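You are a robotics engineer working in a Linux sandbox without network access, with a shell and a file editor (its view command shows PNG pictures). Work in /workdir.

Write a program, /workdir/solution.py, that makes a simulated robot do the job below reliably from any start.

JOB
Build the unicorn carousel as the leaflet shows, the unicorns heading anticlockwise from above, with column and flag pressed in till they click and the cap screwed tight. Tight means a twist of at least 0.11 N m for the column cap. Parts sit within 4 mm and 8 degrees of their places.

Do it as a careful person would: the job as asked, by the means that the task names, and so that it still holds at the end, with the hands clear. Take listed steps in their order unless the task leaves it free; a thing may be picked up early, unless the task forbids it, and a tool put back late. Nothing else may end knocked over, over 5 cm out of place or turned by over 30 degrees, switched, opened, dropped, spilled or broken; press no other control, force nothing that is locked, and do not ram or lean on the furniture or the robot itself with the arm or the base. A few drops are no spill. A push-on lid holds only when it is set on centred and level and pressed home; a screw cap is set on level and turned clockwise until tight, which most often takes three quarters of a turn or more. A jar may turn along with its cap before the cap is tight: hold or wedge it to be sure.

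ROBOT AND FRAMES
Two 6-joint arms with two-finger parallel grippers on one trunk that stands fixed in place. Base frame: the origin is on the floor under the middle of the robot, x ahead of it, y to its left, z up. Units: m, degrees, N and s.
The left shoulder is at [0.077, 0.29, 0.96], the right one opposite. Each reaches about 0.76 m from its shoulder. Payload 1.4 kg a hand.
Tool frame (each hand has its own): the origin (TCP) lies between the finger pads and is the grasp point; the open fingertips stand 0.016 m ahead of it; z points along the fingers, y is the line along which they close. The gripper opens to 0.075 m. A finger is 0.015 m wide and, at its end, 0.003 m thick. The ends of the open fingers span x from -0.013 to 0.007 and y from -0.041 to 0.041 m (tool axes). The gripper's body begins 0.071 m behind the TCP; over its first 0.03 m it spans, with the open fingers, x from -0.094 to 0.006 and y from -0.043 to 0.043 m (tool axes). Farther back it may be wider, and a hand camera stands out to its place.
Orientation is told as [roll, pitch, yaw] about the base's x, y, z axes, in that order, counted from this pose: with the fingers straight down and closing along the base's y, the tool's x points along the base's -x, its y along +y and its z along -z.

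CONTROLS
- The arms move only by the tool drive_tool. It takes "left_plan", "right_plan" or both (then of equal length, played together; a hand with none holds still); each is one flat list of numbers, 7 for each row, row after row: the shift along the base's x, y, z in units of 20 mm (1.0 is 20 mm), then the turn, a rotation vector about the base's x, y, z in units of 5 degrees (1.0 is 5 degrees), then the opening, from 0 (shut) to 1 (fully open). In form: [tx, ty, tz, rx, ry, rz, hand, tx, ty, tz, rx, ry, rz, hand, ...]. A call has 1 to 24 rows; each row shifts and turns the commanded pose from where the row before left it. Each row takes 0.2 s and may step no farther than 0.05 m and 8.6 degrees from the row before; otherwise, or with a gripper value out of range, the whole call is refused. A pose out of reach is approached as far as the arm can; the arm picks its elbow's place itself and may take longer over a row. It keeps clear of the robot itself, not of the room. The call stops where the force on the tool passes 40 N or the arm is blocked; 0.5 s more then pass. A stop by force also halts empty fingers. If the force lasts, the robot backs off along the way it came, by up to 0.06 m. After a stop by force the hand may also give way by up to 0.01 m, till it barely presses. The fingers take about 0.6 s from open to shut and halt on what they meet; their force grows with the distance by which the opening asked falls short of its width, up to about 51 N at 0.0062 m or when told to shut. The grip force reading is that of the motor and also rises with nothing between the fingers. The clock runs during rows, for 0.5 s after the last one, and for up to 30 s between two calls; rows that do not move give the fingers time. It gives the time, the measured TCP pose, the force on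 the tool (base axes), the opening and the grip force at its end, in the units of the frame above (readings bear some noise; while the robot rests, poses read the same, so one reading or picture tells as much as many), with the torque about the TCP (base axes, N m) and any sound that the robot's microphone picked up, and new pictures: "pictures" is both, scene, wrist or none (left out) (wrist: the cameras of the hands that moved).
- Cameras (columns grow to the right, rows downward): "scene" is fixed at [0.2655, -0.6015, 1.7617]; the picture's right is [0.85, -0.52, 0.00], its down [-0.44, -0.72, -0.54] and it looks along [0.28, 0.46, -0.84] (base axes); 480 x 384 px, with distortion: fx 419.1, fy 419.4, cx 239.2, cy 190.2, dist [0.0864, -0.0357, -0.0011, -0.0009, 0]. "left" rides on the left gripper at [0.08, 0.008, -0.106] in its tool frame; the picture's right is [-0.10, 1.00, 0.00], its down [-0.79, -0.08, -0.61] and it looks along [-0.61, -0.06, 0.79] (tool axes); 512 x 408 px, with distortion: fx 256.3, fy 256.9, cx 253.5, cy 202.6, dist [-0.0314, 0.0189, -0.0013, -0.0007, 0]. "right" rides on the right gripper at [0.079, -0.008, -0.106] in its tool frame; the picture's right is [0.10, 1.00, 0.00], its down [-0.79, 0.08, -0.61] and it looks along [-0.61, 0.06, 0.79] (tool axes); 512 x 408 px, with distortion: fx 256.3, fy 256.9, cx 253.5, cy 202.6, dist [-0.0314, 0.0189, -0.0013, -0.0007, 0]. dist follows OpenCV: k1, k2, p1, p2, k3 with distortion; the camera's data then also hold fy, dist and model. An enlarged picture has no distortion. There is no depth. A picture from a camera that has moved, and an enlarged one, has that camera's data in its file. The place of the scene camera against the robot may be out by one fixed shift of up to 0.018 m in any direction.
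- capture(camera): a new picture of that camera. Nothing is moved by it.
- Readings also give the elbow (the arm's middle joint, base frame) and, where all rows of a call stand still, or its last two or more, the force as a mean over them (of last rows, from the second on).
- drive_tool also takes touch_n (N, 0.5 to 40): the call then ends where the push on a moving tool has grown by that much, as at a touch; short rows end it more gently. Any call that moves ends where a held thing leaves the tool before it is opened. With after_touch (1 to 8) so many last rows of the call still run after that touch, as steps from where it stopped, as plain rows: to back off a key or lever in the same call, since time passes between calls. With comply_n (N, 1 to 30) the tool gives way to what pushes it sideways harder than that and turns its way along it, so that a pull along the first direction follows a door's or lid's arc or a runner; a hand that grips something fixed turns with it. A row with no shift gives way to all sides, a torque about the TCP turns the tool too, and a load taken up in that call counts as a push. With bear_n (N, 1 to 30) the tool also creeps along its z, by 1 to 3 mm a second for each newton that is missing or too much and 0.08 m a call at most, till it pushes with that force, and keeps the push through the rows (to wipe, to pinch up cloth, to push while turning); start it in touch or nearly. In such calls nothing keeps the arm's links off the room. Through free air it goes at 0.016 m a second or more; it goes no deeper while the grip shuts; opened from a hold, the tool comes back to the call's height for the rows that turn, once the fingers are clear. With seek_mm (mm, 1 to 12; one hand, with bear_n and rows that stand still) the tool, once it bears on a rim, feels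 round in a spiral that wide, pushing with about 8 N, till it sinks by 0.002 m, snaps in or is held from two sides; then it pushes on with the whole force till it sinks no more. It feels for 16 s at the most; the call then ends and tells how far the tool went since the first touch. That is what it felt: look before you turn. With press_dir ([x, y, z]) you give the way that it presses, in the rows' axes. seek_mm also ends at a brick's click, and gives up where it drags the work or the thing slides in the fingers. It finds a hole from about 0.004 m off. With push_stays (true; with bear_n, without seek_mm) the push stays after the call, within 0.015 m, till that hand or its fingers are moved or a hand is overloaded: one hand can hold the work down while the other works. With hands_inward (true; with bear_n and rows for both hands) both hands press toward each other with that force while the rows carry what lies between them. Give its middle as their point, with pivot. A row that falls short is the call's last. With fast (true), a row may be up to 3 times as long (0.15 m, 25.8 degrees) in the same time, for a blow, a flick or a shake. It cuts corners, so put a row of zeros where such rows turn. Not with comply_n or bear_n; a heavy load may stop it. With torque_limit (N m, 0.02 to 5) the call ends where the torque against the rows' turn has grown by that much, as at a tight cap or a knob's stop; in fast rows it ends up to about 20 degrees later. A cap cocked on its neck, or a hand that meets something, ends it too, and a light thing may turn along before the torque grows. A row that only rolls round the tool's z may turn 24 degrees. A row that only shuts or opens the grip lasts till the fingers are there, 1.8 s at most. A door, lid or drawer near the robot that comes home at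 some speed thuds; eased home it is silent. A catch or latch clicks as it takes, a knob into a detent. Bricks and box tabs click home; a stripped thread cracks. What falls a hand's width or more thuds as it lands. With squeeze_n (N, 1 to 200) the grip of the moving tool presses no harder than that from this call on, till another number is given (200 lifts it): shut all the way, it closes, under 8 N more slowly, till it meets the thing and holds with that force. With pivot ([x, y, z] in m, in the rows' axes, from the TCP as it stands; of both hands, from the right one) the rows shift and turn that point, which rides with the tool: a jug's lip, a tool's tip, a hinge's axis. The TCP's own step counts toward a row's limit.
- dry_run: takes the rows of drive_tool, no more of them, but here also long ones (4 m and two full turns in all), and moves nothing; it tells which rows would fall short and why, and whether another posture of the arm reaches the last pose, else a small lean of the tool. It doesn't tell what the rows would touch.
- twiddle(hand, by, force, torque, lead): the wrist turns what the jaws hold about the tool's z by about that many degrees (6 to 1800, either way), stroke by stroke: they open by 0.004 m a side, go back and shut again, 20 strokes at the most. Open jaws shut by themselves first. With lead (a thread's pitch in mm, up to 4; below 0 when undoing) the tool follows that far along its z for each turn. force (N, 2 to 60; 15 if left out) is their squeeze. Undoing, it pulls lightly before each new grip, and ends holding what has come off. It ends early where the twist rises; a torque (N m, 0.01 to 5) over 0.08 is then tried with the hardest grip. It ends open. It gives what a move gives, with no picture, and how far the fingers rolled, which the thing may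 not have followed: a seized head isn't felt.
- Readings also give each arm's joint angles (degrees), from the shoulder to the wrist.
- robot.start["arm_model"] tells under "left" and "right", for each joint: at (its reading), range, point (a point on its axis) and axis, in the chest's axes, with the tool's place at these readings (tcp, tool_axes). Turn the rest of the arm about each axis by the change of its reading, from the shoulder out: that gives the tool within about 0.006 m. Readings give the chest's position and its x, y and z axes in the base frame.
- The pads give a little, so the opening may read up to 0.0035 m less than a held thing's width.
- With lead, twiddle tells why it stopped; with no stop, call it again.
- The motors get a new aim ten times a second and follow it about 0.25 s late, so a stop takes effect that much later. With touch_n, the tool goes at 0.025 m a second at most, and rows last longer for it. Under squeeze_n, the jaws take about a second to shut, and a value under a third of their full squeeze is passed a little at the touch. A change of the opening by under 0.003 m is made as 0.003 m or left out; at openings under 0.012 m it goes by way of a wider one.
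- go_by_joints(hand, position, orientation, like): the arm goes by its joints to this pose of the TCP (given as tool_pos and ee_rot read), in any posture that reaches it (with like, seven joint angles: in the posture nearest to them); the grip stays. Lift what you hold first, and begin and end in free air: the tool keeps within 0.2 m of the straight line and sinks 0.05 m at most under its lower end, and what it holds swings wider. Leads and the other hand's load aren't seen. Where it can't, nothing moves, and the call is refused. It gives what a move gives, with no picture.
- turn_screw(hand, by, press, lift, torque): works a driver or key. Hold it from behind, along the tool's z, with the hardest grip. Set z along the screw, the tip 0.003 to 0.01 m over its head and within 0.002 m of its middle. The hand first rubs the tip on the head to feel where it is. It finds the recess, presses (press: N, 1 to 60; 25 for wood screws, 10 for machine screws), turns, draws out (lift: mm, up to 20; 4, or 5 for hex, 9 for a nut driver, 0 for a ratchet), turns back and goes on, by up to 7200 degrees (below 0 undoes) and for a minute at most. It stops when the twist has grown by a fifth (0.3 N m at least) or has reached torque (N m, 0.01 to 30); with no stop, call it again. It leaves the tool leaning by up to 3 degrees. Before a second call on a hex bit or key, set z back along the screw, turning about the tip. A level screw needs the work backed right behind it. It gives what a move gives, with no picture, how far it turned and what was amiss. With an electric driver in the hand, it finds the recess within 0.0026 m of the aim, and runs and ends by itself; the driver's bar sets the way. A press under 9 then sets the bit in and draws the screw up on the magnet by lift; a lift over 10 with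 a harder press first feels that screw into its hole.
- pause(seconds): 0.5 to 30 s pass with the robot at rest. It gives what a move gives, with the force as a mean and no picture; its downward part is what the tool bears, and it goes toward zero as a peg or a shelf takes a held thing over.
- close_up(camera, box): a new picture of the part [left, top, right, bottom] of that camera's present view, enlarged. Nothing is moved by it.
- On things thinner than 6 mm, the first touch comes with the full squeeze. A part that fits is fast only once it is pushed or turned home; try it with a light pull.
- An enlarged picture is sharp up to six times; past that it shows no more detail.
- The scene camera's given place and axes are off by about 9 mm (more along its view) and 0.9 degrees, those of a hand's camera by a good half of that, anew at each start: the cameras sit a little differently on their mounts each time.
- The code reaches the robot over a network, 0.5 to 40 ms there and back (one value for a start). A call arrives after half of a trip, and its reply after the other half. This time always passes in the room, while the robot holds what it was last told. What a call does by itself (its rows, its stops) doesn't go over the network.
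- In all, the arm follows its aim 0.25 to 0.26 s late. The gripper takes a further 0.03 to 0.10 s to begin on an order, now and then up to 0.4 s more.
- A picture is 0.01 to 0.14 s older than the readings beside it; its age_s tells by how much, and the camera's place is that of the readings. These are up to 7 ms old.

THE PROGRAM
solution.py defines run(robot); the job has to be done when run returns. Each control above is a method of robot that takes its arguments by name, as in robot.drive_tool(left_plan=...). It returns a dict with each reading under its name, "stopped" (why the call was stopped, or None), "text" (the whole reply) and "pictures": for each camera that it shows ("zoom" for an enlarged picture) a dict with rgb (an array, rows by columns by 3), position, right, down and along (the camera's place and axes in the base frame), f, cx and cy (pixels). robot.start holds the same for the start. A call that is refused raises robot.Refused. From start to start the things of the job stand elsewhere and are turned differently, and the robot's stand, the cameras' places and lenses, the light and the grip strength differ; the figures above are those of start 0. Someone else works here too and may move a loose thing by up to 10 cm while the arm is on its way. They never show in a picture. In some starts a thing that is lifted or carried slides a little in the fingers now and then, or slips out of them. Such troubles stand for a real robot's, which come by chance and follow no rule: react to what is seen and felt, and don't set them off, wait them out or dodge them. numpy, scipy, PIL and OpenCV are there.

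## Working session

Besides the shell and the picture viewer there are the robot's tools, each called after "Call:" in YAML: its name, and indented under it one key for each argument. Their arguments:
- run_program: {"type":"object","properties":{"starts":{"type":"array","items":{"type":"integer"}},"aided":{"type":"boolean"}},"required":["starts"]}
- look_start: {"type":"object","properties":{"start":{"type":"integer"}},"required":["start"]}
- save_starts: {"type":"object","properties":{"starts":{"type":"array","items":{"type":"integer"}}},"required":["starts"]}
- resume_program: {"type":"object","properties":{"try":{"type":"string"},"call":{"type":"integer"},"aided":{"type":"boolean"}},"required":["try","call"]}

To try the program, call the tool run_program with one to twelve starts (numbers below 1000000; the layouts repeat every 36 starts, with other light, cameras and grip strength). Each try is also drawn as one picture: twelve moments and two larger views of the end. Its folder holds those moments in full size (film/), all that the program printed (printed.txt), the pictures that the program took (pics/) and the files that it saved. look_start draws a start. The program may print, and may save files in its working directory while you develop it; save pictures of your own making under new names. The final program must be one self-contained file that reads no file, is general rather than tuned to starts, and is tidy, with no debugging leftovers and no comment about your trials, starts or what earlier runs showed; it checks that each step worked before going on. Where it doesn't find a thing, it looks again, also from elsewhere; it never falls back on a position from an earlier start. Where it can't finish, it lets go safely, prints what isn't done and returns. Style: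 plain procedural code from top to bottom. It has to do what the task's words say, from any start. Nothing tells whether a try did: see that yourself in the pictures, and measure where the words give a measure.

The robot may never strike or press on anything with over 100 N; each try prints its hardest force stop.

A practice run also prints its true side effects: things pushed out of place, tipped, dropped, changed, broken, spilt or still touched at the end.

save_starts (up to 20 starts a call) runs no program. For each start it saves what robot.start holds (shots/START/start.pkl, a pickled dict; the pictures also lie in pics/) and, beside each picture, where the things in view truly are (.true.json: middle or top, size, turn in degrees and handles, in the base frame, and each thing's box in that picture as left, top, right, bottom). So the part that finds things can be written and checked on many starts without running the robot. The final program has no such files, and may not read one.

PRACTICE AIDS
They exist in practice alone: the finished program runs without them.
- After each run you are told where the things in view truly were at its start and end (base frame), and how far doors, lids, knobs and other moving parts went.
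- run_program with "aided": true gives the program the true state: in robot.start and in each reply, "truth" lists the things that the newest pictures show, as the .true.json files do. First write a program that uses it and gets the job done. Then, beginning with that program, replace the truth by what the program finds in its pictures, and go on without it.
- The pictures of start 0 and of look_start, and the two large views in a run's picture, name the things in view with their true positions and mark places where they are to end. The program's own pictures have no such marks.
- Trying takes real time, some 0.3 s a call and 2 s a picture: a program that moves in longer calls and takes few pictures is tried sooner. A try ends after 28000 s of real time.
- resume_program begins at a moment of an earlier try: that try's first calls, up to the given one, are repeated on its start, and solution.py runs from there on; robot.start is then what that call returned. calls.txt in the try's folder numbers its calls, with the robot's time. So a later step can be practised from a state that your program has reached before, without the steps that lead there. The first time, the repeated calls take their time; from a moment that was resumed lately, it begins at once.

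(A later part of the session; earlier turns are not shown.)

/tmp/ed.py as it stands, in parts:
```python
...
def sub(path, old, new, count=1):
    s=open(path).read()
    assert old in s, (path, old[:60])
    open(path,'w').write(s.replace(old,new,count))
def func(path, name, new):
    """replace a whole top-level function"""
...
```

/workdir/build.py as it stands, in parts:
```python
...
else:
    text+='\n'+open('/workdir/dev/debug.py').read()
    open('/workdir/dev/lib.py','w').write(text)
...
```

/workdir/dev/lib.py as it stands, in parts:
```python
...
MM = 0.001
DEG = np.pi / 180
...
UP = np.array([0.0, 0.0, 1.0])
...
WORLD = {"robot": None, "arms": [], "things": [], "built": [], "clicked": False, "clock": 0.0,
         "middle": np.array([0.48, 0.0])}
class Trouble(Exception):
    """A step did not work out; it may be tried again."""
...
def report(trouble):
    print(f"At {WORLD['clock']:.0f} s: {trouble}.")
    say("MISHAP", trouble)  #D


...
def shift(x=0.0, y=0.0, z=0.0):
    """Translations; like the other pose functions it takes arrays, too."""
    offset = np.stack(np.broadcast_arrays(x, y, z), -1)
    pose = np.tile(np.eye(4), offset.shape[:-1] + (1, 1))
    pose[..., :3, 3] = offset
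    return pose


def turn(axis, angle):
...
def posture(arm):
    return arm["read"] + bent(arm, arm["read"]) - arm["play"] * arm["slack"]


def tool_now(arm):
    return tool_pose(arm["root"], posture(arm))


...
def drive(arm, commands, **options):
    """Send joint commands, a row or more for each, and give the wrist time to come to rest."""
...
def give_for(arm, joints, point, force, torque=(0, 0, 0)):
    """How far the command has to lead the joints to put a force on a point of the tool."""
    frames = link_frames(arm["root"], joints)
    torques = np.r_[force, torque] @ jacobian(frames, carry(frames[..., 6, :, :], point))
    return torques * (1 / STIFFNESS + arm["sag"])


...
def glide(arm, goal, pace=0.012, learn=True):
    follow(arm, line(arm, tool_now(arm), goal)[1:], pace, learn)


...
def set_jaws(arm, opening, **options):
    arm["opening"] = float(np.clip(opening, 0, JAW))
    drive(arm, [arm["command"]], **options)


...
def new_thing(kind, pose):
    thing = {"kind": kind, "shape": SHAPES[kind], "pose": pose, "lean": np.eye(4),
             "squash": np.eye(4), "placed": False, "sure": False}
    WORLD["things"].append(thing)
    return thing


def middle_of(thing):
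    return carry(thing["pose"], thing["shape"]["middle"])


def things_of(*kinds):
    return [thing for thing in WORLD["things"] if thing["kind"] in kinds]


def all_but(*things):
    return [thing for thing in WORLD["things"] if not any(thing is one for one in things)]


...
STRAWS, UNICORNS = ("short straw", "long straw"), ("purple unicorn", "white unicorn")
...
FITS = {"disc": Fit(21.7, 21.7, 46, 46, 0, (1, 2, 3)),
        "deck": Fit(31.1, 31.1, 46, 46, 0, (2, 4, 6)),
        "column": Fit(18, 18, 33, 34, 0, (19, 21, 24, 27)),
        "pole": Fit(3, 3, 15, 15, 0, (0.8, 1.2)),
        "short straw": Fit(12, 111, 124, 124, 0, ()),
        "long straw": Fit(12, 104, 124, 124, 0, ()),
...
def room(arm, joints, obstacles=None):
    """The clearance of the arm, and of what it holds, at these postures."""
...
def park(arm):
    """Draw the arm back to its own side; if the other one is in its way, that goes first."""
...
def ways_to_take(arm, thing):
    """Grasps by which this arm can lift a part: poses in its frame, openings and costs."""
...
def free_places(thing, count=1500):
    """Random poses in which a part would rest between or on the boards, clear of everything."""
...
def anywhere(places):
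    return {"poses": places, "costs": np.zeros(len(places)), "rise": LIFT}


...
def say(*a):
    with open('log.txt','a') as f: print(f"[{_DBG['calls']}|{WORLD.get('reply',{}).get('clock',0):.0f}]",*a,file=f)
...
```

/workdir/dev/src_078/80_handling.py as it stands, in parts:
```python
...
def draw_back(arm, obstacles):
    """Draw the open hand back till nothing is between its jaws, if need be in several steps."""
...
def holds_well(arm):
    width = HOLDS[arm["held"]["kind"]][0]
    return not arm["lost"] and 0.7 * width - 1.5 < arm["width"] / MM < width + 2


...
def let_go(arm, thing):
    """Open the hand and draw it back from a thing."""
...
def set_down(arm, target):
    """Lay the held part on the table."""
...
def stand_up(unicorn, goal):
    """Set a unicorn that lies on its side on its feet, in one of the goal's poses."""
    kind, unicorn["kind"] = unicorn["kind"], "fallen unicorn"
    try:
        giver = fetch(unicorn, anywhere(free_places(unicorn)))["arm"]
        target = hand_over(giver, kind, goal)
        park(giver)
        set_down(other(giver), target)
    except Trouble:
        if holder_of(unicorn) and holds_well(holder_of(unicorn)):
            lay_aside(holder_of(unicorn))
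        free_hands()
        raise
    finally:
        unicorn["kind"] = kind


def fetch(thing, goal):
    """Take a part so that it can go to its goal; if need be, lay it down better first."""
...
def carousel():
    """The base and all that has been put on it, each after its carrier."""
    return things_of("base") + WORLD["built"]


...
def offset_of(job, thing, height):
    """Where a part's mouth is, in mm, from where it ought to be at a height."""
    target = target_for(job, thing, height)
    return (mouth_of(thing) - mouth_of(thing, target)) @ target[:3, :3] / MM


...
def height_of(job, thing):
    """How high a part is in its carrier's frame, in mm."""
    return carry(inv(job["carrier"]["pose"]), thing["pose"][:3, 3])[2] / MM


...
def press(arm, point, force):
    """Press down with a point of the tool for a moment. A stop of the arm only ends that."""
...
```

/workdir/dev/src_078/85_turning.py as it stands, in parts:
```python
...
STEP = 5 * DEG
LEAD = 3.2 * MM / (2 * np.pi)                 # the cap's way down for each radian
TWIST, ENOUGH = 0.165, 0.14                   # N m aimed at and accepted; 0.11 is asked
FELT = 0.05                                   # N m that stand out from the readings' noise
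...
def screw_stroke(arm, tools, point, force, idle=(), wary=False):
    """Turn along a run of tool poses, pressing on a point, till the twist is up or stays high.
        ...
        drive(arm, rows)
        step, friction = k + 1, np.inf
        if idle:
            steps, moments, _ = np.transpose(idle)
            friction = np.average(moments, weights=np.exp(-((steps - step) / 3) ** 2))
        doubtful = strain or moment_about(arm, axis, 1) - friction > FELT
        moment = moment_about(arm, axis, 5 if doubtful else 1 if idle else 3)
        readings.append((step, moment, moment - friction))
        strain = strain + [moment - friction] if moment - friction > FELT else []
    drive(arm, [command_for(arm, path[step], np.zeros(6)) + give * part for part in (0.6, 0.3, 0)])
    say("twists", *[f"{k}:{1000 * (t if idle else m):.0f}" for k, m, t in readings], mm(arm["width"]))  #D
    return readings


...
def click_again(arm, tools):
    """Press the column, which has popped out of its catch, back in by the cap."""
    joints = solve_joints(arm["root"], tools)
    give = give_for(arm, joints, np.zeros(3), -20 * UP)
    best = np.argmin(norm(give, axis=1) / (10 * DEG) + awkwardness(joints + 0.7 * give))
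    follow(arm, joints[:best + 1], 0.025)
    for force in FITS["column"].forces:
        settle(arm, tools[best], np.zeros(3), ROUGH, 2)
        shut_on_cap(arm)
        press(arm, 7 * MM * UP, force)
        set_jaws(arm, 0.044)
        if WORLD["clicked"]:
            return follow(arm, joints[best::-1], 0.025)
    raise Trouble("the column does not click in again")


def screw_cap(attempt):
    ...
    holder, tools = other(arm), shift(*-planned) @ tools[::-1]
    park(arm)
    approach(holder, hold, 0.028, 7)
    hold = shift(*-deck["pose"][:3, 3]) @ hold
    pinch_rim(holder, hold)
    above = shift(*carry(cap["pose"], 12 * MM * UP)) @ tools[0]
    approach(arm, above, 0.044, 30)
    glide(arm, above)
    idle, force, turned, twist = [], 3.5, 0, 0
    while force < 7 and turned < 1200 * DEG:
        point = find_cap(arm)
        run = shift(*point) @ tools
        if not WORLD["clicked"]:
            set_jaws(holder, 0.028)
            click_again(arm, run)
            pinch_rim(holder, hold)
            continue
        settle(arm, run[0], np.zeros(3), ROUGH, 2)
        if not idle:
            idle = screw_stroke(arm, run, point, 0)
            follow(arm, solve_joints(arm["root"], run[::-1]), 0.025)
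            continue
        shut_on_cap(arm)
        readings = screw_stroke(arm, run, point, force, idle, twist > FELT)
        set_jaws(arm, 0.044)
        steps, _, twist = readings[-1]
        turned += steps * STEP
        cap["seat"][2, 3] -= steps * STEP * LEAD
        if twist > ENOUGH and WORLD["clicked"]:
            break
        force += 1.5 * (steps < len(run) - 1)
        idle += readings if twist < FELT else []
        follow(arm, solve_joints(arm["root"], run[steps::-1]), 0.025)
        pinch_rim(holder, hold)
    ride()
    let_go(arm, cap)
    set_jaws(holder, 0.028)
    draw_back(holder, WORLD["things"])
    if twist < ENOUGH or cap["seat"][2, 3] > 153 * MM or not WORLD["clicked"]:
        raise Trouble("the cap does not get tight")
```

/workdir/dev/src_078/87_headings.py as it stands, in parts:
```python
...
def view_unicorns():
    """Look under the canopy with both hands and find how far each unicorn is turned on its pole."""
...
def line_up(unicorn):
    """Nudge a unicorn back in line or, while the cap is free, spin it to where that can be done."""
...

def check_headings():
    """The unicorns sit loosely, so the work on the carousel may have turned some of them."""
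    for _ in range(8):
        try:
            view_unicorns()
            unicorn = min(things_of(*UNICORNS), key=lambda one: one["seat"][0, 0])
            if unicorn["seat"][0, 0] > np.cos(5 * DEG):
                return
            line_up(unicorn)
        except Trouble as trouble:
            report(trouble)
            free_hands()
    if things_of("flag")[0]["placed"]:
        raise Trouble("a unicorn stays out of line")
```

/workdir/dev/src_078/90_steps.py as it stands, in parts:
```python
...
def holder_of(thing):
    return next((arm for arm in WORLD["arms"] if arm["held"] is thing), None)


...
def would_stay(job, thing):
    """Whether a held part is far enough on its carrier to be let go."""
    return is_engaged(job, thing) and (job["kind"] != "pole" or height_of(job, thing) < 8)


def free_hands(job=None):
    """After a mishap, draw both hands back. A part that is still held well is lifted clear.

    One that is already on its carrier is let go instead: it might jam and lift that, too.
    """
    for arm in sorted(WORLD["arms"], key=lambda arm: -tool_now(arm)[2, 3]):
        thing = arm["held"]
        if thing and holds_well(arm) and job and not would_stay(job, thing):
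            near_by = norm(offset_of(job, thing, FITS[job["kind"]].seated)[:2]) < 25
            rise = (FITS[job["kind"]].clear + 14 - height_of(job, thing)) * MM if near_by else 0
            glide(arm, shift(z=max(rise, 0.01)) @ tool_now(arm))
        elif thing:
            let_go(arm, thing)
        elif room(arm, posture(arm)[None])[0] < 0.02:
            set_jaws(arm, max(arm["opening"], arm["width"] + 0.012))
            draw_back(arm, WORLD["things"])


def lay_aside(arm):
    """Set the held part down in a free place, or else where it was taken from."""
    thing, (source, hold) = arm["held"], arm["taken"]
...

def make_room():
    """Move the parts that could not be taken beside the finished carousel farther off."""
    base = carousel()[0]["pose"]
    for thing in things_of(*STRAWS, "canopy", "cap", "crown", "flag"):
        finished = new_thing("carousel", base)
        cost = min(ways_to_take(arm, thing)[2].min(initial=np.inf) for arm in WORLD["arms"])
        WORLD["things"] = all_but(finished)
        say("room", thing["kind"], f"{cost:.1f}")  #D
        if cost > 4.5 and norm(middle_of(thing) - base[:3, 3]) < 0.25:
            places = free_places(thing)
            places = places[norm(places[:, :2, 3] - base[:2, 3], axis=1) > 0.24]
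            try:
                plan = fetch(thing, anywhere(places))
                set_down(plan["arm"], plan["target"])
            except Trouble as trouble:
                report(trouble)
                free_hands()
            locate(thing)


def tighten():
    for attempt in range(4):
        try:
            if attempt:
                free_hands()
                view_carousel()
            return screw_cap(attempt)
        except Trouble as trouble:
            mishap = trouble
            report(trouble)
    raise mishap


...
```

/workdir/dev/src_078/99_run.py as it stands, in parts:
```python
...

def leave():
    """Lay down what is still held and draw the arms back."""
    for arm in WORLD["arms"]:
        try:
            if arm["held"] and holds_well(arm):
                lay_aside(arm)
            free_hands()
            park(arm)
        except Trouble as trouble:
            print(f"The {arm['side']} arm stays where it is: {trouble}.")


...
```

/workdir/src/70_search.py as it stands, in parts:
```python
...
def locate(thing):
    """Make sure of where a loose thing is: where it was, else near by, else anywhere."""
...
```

```bash
cd /workdir; cat src/65_views.py; sed -n '/^def gaps/,$p' src/50_room.py
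```

```text
# ---------------------------------------------------------------------------------------- views

def viewpoints(arm, aims, radius, distances, elevations, obstacles=None, count=5000):
    """Random clear postures from which the hand's camera sees a ball round one of the aims."""
    lens = arm["lens"]
    spots = RANDOM.uniform(0, arm["size"], (1000, 2))
    sights = unit(np.insert((spots - [lens["cx"], lens["cy"]]) / lens["f"], 2, 1, axis=1))
    ranges = RANDOM.uniform(*distances, 1000)
    hand = moved_balls(inv(arm["mount"]), hand_balls(arm["width"])[:IN_VIEW])
    spare = np.arccos(sights @ unit(hand[:, :3]).T) - hand[:, 3] / norm(hand[:, :3], axis=1)
    rim = np.minimum(spots, arm["size"] - spots).min(1) / lens["f"] * sights[:, 2] ** 2
    spare = np.minimum(spare.min(1), rim) * ranges * (sights[:, 2] > 0.8)
    chosen = RANDOM.choice(np.flatnonzero(spare > min(radius, np.quantile(spare, 0.98))), count)
    centres = RANDOM.choice(np.reshape(aims, (-1, 3)), count)
    heading = bearing(centres - arm["root"][:3, 3]) + RANDOM.uniform(-110, 110, count) * DEG
    cameras = (hand_pose(heading, RANDOM.uniform(-35, 100, count) * DEG)
               @ turn(Z, RANDOM.uniform(-60, 60, count) * DEG) @ arm["mount"])
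    along = np.einsum("nij,nj->ni", cameras[:, :3, :3], sights[chosen])
    cameras[:, :3, 3] = centres - along * ranges[chosen, None]
    joints = solve_joints(arm["root"], cameras @ inv(arm["mount"]))
    elevation = np.arcsin(-along[:, 2]) / DEG
    good = (leeway(joints) > 3 * DEG) & (elevation > elevations[0]) & (elevation < elevations[1])
    joints = joints[good & (joints[:, 2] > 50 * DEG)][:250]     # a stretched arm is read badly
    return joints[room(arm, joints, obstacles) > 0.025]


def sightlines(arm, postures, points, things):
    """For each posture and point: whether the camera sees it, and the way from it to the camera."""
    cameras, lens = tool_pose(arm["root"], postures) @ arm["mount"], arm["lens"]
    local, eyes = carry(inv(cameras), points), cameras[:, :3, 3]
    spots = local[..., :2] / np.maximum(local[..., 2:], MM) * lens["f"] + [lens["cx"], lens["cy"]]
    seen = ((spots > 8) & (spots < arm["size"] - 8)).all(-1)
    own = moved_balls(inv(arm["mount"]), hand_balls(arm["width"])[:IN_VIEW])
    beside = arm_balls(other(arm), posture(other(arm)), other(arm)["width"])
    for row, eye, ahead in zip(seen, eyes, local):
        row[row] = ~(hidden_by_balls(own, ahead[row], np.zeros(3))
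                     | hidden_by_balls(beside, points[row], eye))
    solid = [thing for thing in things if thing["kind"] != "unknown"]
    return seen & ~hidden_by_solids(solid, points, eyes), eyes[:, None] - points


def tour(arm, postures, points, things, count, near_enough):
    """Visit postures that between them show the points well and from different sides."""
    seen, ways = sightlines(arm, postures, points, things)
    wanted = seen / np.maximum(norm(ways, axis=-1), near_enough) ** 3 * (0.3 + unit(ways)[..., 2])
    for _ in range(count):
        gain = wanted.sum(1) / (wanted.sum(1).max(initial=0) + 1e-9)
        i = go_to_one(arm, postures, 0.05 * effort(arm, postures) - gain)
        yield
        apart = norm(unit(ways) - unit(ways[i]), axis=-1)
        wanted = wanted * np.where(seen[i], 0.55 * np.minimum(apart, 0.9), 1)


def go_to_one(arm, postures, costs):
    """Travel to the cheapest of some postures that there is a way to."""
    for i in np.argsort(costs)[:4]:
        path = find_way(arm, postures[i])
        if path:
            follow(arm, path)
            return i
    raise NoWay(f"there is no posture for the {arm['side']} arm to go to")


def effort(arm, postures):
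    return norm((postures - posture(arm)) * [1, 1, 1, 0.5, 0.5, 0.3], axis=-1)


def resting_posture(arm):
    """A posture on the arm's own side; with a part in its hand, it stays above the table."""
    if not arm["held"]:
        return np.array([15 * arm["sign"], -15, 90, 75, 0, 0]) * DEG
    place = shift(max(WORLD["middle"][0] - 0.06, 0.36), 0.36 * arm["sign"], TABLE + 0.24)
    return solve_joints(arm["root"], place @ hand_pose(0.0, 35 * DEG))


def park(arm):
    """Draw the arm back to its own side; if the other one is in its way, that goes first."""
    if effort(arm, resting_posture(arm)) > 5 * DEG:
        try:
            travel(arm, resting_posture(arm))
        except NoWay:
            say("other first")  #D
            travel(other(arm), resting_posture(other(arm)))
            travel(arm, resting_posture(arm))


# ---------------------------------------------------------------------------------- calibration

CALIBRATION_SPREAD = np.r_[[6 * MM] * 3, [DEG] * 3, [3 * MM] * 3, [0.5 * DEG] * 3,
                           0, [1.5 * DEG] * 5, [0.3] * 12]


def set_calibration(arm, values):
    values = values * CALIBRATION_SPREAD
    arm.update(root=arm["stand"] @ twist(values[:6]),
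               mount=arm["given mount"] @ twist(values[6:12]),
               offset=values[12:18], sag=SAG * (1 + values[18:24]), play=PLAY * (1 + values[24:]))


def solve_calibration(base, views):
    """Fit both arms' errors and the base's place to the views; tells whether that is believable."""
    count = len(CALIBRATION_SPREAD)

    def misfits(values):
        base["pose"] = shift(*values[-2:] * 0.01, TABLE)
        errors = [np.zeros((1, 6))]
        for arm, own, part in zip(WORLD["arms"], views, values[:-2].reshape(2, count)):
            set_calibration(arm, part)
            if own:
                read, torques, slack, seen, weights, _ = map(np.array, zip(*own))
                joints = read + arm["offset"] + arm["sag"] * torques - arm["play"] * slack
                shown = tool_pose(arm["root"], joints) @ arm["mount"] @ seen
                errors.append(np.einsum("nij,nj->ni", weights, difference(shown, base["pose"])))
        return np.concatenate(errors)

    first = np.r_[np.zeros(2 * count), base["pose"][:2, 3] / 0.01]
    trust = np.r_[np.ones(2 * count), 0.01, 0.01]
    found = least_squares(lambda values: np.r_[misfits(values).ravel(), trust * (values - first)],
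                          first, method="lm", xtol=1e-4, ftol=1e-4).x
    WORLD["calibration"] = found  #D
    WORLD["misfits"] = norm(misfits(found), axis=1)[1:], norm(found[:-2].reshape(2, count), axis=1)  #D
    return (norm(misfits(found), axis=1).max() < 8
            and norm(found[:-2].reshape(2, count), axis=1).max() < 8)


def view_base(arm, base, doubt):
    """One sighting of the base for the calibration, or None."""
    picture = snap(arm, middle_of(base), 0.07 + doubt)
    trial, best, view = {**base, "original": base}, 0.72, None
    for attempt in range(20):
        jitter = RANDOM.normal(0, min(attempt, 1), 6) * np.repeat([0.4 * doubt, 2.5 * DEG], 3)
        trial["pose"] = nudged(base["pose"], jitter * [1, 1, 1, 1, 1, 0])
        information = fit([picture], [([trial], doubt + 0.01)], [near(trial, 40, 10, base["pose"])])
        if trial["match"][0] > best and trial["points"][0] > 120:
            spread = inv(information) / 4 + np.diag(np.r_[[MM / 4] * 3, [0.06 * DEG] * 2, 1] ** 2)
            best, view = trial["match"][0], (
                arm["read"], weight_torques(arm["read"]), arm["slack"],
                inv(picture["pose"]) @ trial["pose"], np.linalg.cholesky(inv(spread)).T,
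                table_grey(picture, trial))
        if best > 0.85:
            break
    return view


def table_grey(picture, base):
    """The colour of the bare table round the base."""
    points, eye = carry(base["pose"], circle(80, 0, 60) * MM), picture["pose"][:3, 3]
    points = points[~hidden_by_things([base], points, eye)]
    return np.median(sample(picture["smooth"], pixels(picture, points)[None])[0], axis=0)


def calibrate(base):
    """Look at the base from many postures and learn how the arms and cameras truly stand."""
    views = [[], []]
    for arm, own in zip(WORLD["arms"], views):
        park(other(arm))
        been = [posture(arm)]
        while len(own) < 9:
            if len(been) > 3 + 2 * len(own):
                raise Trouble("the views of the base do not agree")
            postures = viewpoints(arm, middle_of(base), 0.07 if own else 0.085, (0.22, 0.45),
                                  (35 if own else 55, 85))
            apart = norm((postures[:, None] - np.array(been)) * [2, 1, 1, 1, 1, 0.6], axis=2).min(1)
            go_to_one(arm, postures, -apart if own else effort(arm, postures))
            been.append(posture(arm))
            view = view_base(arm, base, 0.04 if len(own) < 2 else 0.015)
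            own += [view] if view else []
            if view and not solve_calibration(base, views):
                say("view rejected", *WORLD["misfits"])  #D
                own.pop()
                solve_calibration(base, views)
        arm["grey"] = np.median([view[-1] for view in own], axis=0)
        say("cal", arm["side"], len(been) - 10, *[one.round(1) for one in WORLD["misfits"]], arm["grey"])  #D
def gaps(spheres, obstacles, floor=TABLE):
    """The least distance, up to FAR, from each set of spheres to the table and the obstacles."""
    flat = spheres.reshape(-1, 4)
    order = np.argsort(flat[:, 2] - flat[:, 3])
    centres, radii = flat[order, :3], flat[order, 3]
    lows = centres[:, 2] - radii
    least = np.minimum(lows - floor, FAR)
    for thing in obstacles:
        pose, shape, berth = thing["pose"], thing["shape"], thing.get("berth", 0)
        middle, span = middle_of(thing), shape["radius"] + berth + FAR
        count = np.searchsorted(lows, middle[2] + span)
        apart = centres[:count] - middle
        near = np.flatnonzero(np.einsum("ij,ij->i", apart, apart) < (span + radii[:count]) ** 2)
        if not len(near):
            continue
        local = (centres[near] - pose[:3, 3]) @ pose[:3, :3]
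        for solid in shape["solids"]:
            x, y, z = (abs(local - solid[:3]) - solid[3:6]).T
            side = (np.hypot(np.maximum(x, 0), np.maximum(y, 0))
                    + np.minimum(np.maximum(x, y), 0) - solid[6])
            distance = (np.hypot(np.maximum(side, 0), np.maximum(z, 0))
                        + np.minimum(np.maximum(side, z), 0))
            least[near] = np.minimum(least[near], distance - radii[near] - berth)
    result = np.empty(len(flat))
    result[order] = least
    return result.reshape(spheres.shape[:-1]).min(-1)


def apart(spheres, others):
    """The least distance between two sets of spheres."""
    ways = spheres[..., :, None, :] - others[..., None, :, :] * [1, 1, 1, -1]
    return (norm(ways[..., :3], axis=-1) - ways[..., 3]).min((-2, -1))


def own_gap(arm, joints):
    """The distance from the hand's body to the same arm's upper arm."""
    frames = link_frames(arm["root"], joints)
    x, y, z = np.moveaxis(carry(inv(frames[:, 1]) @ frames[:, 6], PALM[:, :3]), -1, 0)
    return (np.sqrt(x * x + y * y + (z - np.clip(z, 0, 0.264)) ** 2) - PALM[:, 3]).min(-1) - 0.05


def room(arm, joints, obstacles=None):
    """The clearance of the arm, and of what it holds, at these postures."""
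    if obstacles is None:
        obstacles = all_but(arm["held"]) + arm_things(other(arm))
    spheres = arm_balls(arm, joints, arm["width"])
    if arm["held"]:
        load = moved_balls(tool_pose(arm["root"], joints) @ arm["grip"],
                           arm["held"]["shape"]["balls"])
        spheres = np.concatenate([spheres, load], -2)
    return np.minimum(gaps(spheres, obstacles), own_gap(arm, joints))


def free_way(arm, start, end):
    """Whether the straight way between two postures is clear; near tight ends less room will do."""
    distance = 0.45 * abs(end - start).max()
    part = np.linspace(0, 1, int(distance / 0.012) + 2)
    rooms = room(arm, start + part[:, None] * (end - start))
    needed = np.minimum(rooms[0] + 0.12 * distance * part, rooms[-1] + 0.12 * distance * (1 - part))
    return bool((rooms > np.minimum(needed - 2 * MM, 0.022)).all())


def escape(arm, joints):
    """Small steps from a posture in a tight spot out into the open, upward if in doubt."""
    path, gap = [joints], room(arm, joints[None])[0]
    for _ in range(25):
        if gap > 0.027:
            break
        tool = tool_pose(arm["root"], path[-1])
        size = np.clip(gap, 5 * MM, 0.015) * np.repeat([1, 2], 3)
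        steps = RANDOM.normal(0, 1, (120, 6))
        steps[:60, 3:] = 0
        steps = unit(steps) * size
        options = solve_joints(arm["root"], np.array([nudged(tool, step) for step in steps]))
        rooms, good = np.full(len(options), -1.0), leeway(options) > min(leeway(path[-1]), 0)
        rooms[good] = room(arm, options[good])
        gains = (rooms - gap + 0.3 * steps[:, 2]) * (rooms > min(gap, 0.012))
        if gains.max() > 0:
            path, gap = path + [options[gains.argmax()]], rooms[gains.argmax()]
    return path


def join_up(arm, start, goal):
    """A clear path between two postures in the open, or None: paths grow from both ends."""
    if free_way(arm, start, goal):
        return [start, goal]
    grown = [[start]], [[goal]]
    for number, spread in enumerate(np.repeat([10, 20, 35, 20, 45, 20, 45], 2) * DEG):
        own, far = grown[number % 2], grown[1 - number % 2]
        tips, aims = [np.array([path[-1] for path in paths]) for paths in (own, far)]
        stops = RANDOM.choice(tips, 120)
        rise = shift(*RANDOM.uniform((-0.08, -0.05, 0), (0.03, 0.05, 0.16), (30, 3)).T)
        stops[:30] = solve_joints(arm["root"], rise @ tool_pose(arm["root"], stops[:30]))
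        stops[30:] += (RANDOM.uniform(0, 0.7, (90, 1)) * (RANDOM.choice(aims, 90) - stops[30:])
                       + RANDOM.normal(0, spread, (90, 6)))
        stops = stops[leeway(stops) > 0]
        stops = stops[room(arm, stops) > 0.028]
        for stop in sorted(stops, key=lambda stop: norm(stop - start) + norm(stop - goal))[:24]:
            path = own[norm(tips - stop, axis=1).argmin()]
            if free_way(arm, path[-1], stop):
                own.append(path + [stop])
                for i in norm(aims - stop, axis=1).argsort()[:2]:
                    if free_way(arm, stop, aims[i]):
                        return (own[-1] + far[i][::-1])[::1 - 2 * (number % 2)]
    return None


def find_way(arm, goal):
    """A clear path to a posture, or None."""
    away, back = escape(arm, posture(arm)), escape(arm, goal)
    between = join_up(arm, away[-1], back[-1])
    if between is None:
        return None
    path = away[:-1] + between + back[::-1][1:]
    for i in range(len(path) - 2, 0, -1):
        if free_way(arm, path[i - 1], path[i + 1]):
            del path[i]
    return path[1:]


def travel(arm, goal):
    for _ in range(3):
        path = find_way(arm, goal)
        if path:
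            return follow(arm, path)
    raise NoWay(f"there is no clear way for the {arm['side']} arm")
```

```bash
cd /workdir; python3 - <<'E'
import sys
sys.path.insert(0,'/workdir/dev')
from ed import sub, func
func('src/80_handling.py','press','''def press(arm, point, force, sway=0):
    """Press down with a point of the tool for a moment. A stop of the arm only ends that.

    The push may sway round by up to so many N, which frees a part that is wedged.
    """
    rest, joints, down = arm["command"], posture(arm), -force * UP
    angles = np.linspace(0, 4 * np.pi, 17 if sway else 4)
    sways = sway * np.sin(angles / 4)[:, None] * turn(Z, angles)[:, :3, 0]
    pushes = np.r_[np.outer((0.2, 0.5, 0.8), down), down + sways,
                   np.outer((0.7, 0.4, 0.15, 0), down)]
    try:
        drive(arm, [rest + give_for(arm, joints, point, push) for push in pushes])
    except Stopped:
        pass
    say("press", force, sway, WORLD["clicked"], arm["wrench"])  #D
''')
sub('src/85_turning.py','''        strain = strain + [moment - friction] if moment - friction > FELT else []
''','''        strain = strain + [moment - friction] if moment - friction > FELT else []
        if not WORLD["clicked"]:
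            break
''')
sub('src/85_turning.py','''        press(arm, 7 * MM * UP, force)
''','''        press(arm, 7 * MM * UP, force, 3)
''')
sub('src/85_turning.py','''        readings = screw_stroke(arm, run, point, force, idle, twist > FELT)
        set_jaws(arm, 0.044)
        steps, _, twist = readings[-1]
        turned += steps * STEP
        cap["seat"][2, 3] -= steps * STEP * LEAD
        if twist > ENOUGH and WORLD["clicked"]:
            break
''','''        readings = screw_stroke(arm, run, point, force, idle, twist > FELT)
        steps, _, twist = readings[-1]
        popped = not WORLD["clicked"]
        set_jaws(arm, 0.044)
        turned += steps * STEP
        cap["seat"][2, 3] -= steps * STEP * LEAD
        if popped or twist > ENOUGH:
            break
''')
sub('src/85_turning.py','''    idle, force, turned, twist = [], 3.5, 0, 0
''','''    idle, force, turned, twist, popped = [], 3.5, 0, 0, False
''')
sub('src/85_turning.py','''    if twist < ENOUGH or cap["seat"][2, 3] > 153 * MM or not WORLD["clicked"]:
        raise Trouble("the cap does not get tight")''','''    if popped or not WORLD["clicked"]:
        raise Trouble("the screwing has bent the column in its catch")
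    if twist < ENOUGH or cap["seat"][2, 3] > 153 * MM:
        raise Trouble("the cap does not get tight")''')
sub('src/90_steps.py','''def tighten():
    for attempt in range(4):''','''def tighten():
    for attempt in range(8):''')
func('src/90_steps.py','free_hands','''def free_hands(job=None):
    """After a mishap, draw both hands back.

    A part that is still held well is lifted clear for its job, or laid down if it has none. One
    that is already on its carrier is let go instead: it might jam and lift that, too.
    """
    for arm in sorted(WORLD["arms"], key=lambda arm: -tool_now(arm)[2, 3]):
        thing = arm["held"]
        if thing and holds_well(arm) and not job:
            lay_aside(arm)
        elif thing and holds_well(arm) and not would_stay(job, thing):
            near_by = norm(offset_of(job, thing, FITS[job["kind"]].seated)[:2]) < 25
            rise = (FITS[job["kind"]].clear + 14 - height_of(job, thing)) * MM if near_by else 0
            glide(arm, shift(z=max(rise, 0.01)) @ tool_now(arm))
        elif thing:
            let_go(arm, thing)
        elif room(arm, posture(arm)[None])[0] < 0.02:
            set_jaws(arm, max(arm["opening"], arm["width"] + 0.012))
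            draw_back(arm, WORLD["things"])
''')
sub('src/80_handling.py','''        if holder_of(unicorn) and holds_well(holder_of(unicorn)):
            lay_aside(holder_of(unicorn))
        free_hands()
''','''        free_hands()
''')
func('src/90_steps.py','make_room','''def move_off(thing):
    """Lay a part farther off if it could not be taken from beside the finished carousel."""
    base = carousel()[0]["pose"]
    finished = new_thing("carousel", base)
    cost = min(ways_to_take(arm, thing)[2].min(initial=np.inf) for arm in WORLD["arms"])
    WORLD["things"] = all_but(finished)
    say("room", thing["kind"], f"{cost:.1f}")  #D
    if cost > 4.5 and norm(middle_of(thing) - base[:3, 3]) < 0.25:
        places = free_places(thing)
        plan = fetch(thing, anywhere(places[norm(places[:, :2, 3] - base[:2, 3], axis=1) > 0.24]))
        set_down(plan["arm"], plan["target"])
        locate(thing)


def make_room():
    for thing in things_of(*STRAWS, "canopy", "cap", "crown", "flag"):
        for attempt in range(3):
            try:
                if attempt:
                    free_hands()
                    locate(thing)
                if attempt < 2:
                    move_off(thing)
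                break
            except Trouble as trouble:
                report(trouble)
''')
func('src/87_headings.py','check_headings','''def check_headings():
    """The unicorns sit loosely, so the work on the carousel may have turned some of them."""
    mishap = None
    for _ in range(9):
        try:
            if mishap:
                free_hands()
            mishap = view_unicorns()
            unicorn = min(things_of(*UNICORNS), key=lambda one: one["seat"][0, 0])
            if unicorn["seat"][0, 0] > np.cos(5 * DEG):
                return
            line_up(unicorn)
        except Trouble as trouble:
            mishap = trouble
            report(trouble)
    free_hands()
    if things_of("flag")[0]["placed"]:
        raise Trouble("a unicorn stays out of line")
''')
sub('src/87_headings.py','''                free_hands()
            mishap = view_unicorns()
''','''                free_hands()
                mishap = None
            view_unicorns()
''')
func('src/99_run.py','leave','''def leave():
    """Lay down what is still held and draw the arms back."""
    for arm in WORLD["arms"]:
        try:
            free_hands()
            park(arm)
        except Trouble as trouble:
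            print(f"The {arm['side']} arm stays where it is: {trouble}.")
''')
E
sed -n '/^def follow_boards/,$p' src/70_search.py
```

```text
def follow_boards(pictures, thing):
    """Fit the boards anew. If one has been pushed, all on it but this thing is moved along."""
    for board in things_of("pole board", "unicorn board"):
        before, loose = board["pose"], [one for one in all_but(board, thing) if not one["placed"]]
        share = refine(board, pictures, [before])
        guesses = shift(*lattice(*[np.arange(-0.04, 0.041, 0.02)] * 2).T) @ before
        better = refine(board, pictures, guesses, 0.012) if share < 0.7 else 0
        say("board", board["kind"], f"{share:.2f} {better:.2f}", board["points"], md(difference(board["pose"], before)))  #D
        if better > max(0.7, share + 0.2) and sum(board["points"]) > 150:
            for one in loose:
                if one["kind"] in FITS and is_over(before, middle_of(one)):
                    one["pose"] = board["pose"] @ inv(before) @ one["pose"]
        else:
            board["pose"] = before


def locate(thing):
    """Make sure of where a loose thing is: where it was, else near by, else anywhere."""
    centre, offsets = middle_of(thing), np.arange(-0.15, 0.16, 0.05)
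    on_board, found = ground_under(centre[None])[0] > TABLE, is_there(thing)
    if found and not (on_board and norm((middle_of(thing) - centre)[:2]) > 0.015):
        return
    pictures = survey([nearer_arm(centre)], centre[0] + offsets, centre[1] + offsets, 3)
    follow_boards(pictures, thing)
    if not (found or spot(thing, pictures) or spot(thing, survey_table())):
        raise Trouble(f"the {thing['kind']} is not to be found")


def best_pictures(pictures, thing, count=5):
    return sorted(pictures, key=lambda picture: -len(drawn(picture, thing)[0]))[:count]


def find_large(kind, pictures):
    """Find something large in the survey's pictures, and in more of them if need be."""
    thing = new_thing(kind, np.eye(4))
    for needed in (0.7, 0.65, 0.6, 0.55, 0.5):
        for pose in search(thing, pictures, evidence(pictures, thing)):
            thing["pose"] = pose
            share = refine(thing, best_pictures(pictures, thing), variants(thing, pose), 0.012)
            say(kind, f"{share:.2f}", mm(middle_of(thing)))  #D
            if share > needed:
                thing["sure"] = True
                return
            if needed < 0.68:
                pictures += views_of(thing)
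    raise Trouble(f"the {kind} is not to be found")


def find_small(kind, pictures):
    thing = new_thing(kind, np.eye(4))
    for _ in range(2):
        if spot(thing, pictures):
            return
        pictures += survey_table()
    raise Trouble(f"the {kind} is not to be found")


def stock_boards(pictures):
    """Tell the two boards apart and put in the poles and unicorns that stand on them."""
    shape = SHAPES["unicorn board"]
    maps = evidence(pictures, {"kind": "unicorn board", "shape": shape})
    stable = max(things_of("board"), key=lambda board: support(
        pictures, maps, shape, board["pose"] @ turn(Z, np.arange(4) * 90 * DEG)).sum(1).max())
    for board in things_of("board"):
        board["kind"] = "unicorn board" if board is stable else "pole board"
        board["shape"] = SHAPES[board["kind"]]
        options = board["pose"] @ turn(Z, np.arange(4) * 90 * DEG)
        if board is stable:
            options = [options[support(pictures, maps, shape, options).sum(1).argmax()]]
        refine(board, best_pictures(pictures, board), options, 0.006)
        say(board["kind"], f"{share_of([board]):.2f}", dg(bearing(board["pose"][:3, 0])))  #D
    rack, stable = things_of("pole board")[0]["pose"], things_of("unicorn board")[0]["pose"]
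    poses = np.array([stable @ shift(x * MM, y * MM, BOARD * MM) @ turn(Z, np.pi)
                      for x, y in UNICORN_PEGS])
    probe = {"kind": "purple unicorn", "shape": SHAPES["purple unicorn"]}
    purple = support(pictures, evidence(pictures, probe), probe["shape"], poses).sum(1)
    say("purple", purple)  #D
    for pose, score in zip(poses, purple):
        kind = "purple unicorn" if score > np.median(purple) else "white unicorn"
        new_thing(kind, pose)["sure"] = True
    for x, y in RACK_HOLES:
        new_thing("pole", rack @ shift(x * MM, y * MM, BOARD * MM))["sure"] = True


def find_base():
    """Find the base by its colour and calibrate the arms on it."""
    for arm in WORLD["arms"]:
        park(arm)
    base = new_thing("base", np.eye(4))
    points = lattice(np.arange(0.3, 0.7, 0.06), np.arange(-0.18, 0.2, 0.06), [TABLE])
    for arm in WORLD["arms"] * 2:
        park(other(arm))
        postures = viewpoints(arm, points.mean(0), 0.13, (0.36, 0.5), (50, 90))
        pictures = [snap(arm) for _ in tour(arm, postures, points, WORLD["things"], 2, 0.42)]
        for pose in search(base, pictures, evidence(pictures, base)):
            base["pose"] = pose
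            things_of("walls")[0]["pose"] = shift(*pose[:2, 3], TABLE)
            try:
                calibrate(base)
            except Trouble as trouble:
                report(trouble)
                solve_calibration(base, [[], []])
                continue
            base.update(sure=True, home=base["pose"])
            WORLD["middle"] = base["pose"][:2, 3]
            return
    raise Trouble("the base is not to be found")


def take_stock():
    """Find everything on the table, keeping high above it until it is known."""
    new_thing("stand", np.eye(4))
    new_thing("walls", shift(0.45, 0.1, TABLE))
    unknown = new_thing("unknown", np.eye(4))
    find_base()
    pictures = survey_table()
    WORLD["tiles"] = pictures  #D
    find_large("leaflet", pictures)
    unknown["shape"] = SHAPES["unknown parts"]
    for kind in ("deck", "canopy", "column"):
        find_small(kind, pictures)
    find_large("board", pictures)
    find_large("board", pictures)
    stock_boards(pictures)
    unknown["pose"] = shift(z=-0.08)                      # all that is left is low
    for kind in ["disc", "cap", "crown", "flag"] + ["long straw", "short straw"] * 2:
        find_small(kind, pictures)
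    WORLD["things"] = all_but(unknown)
```

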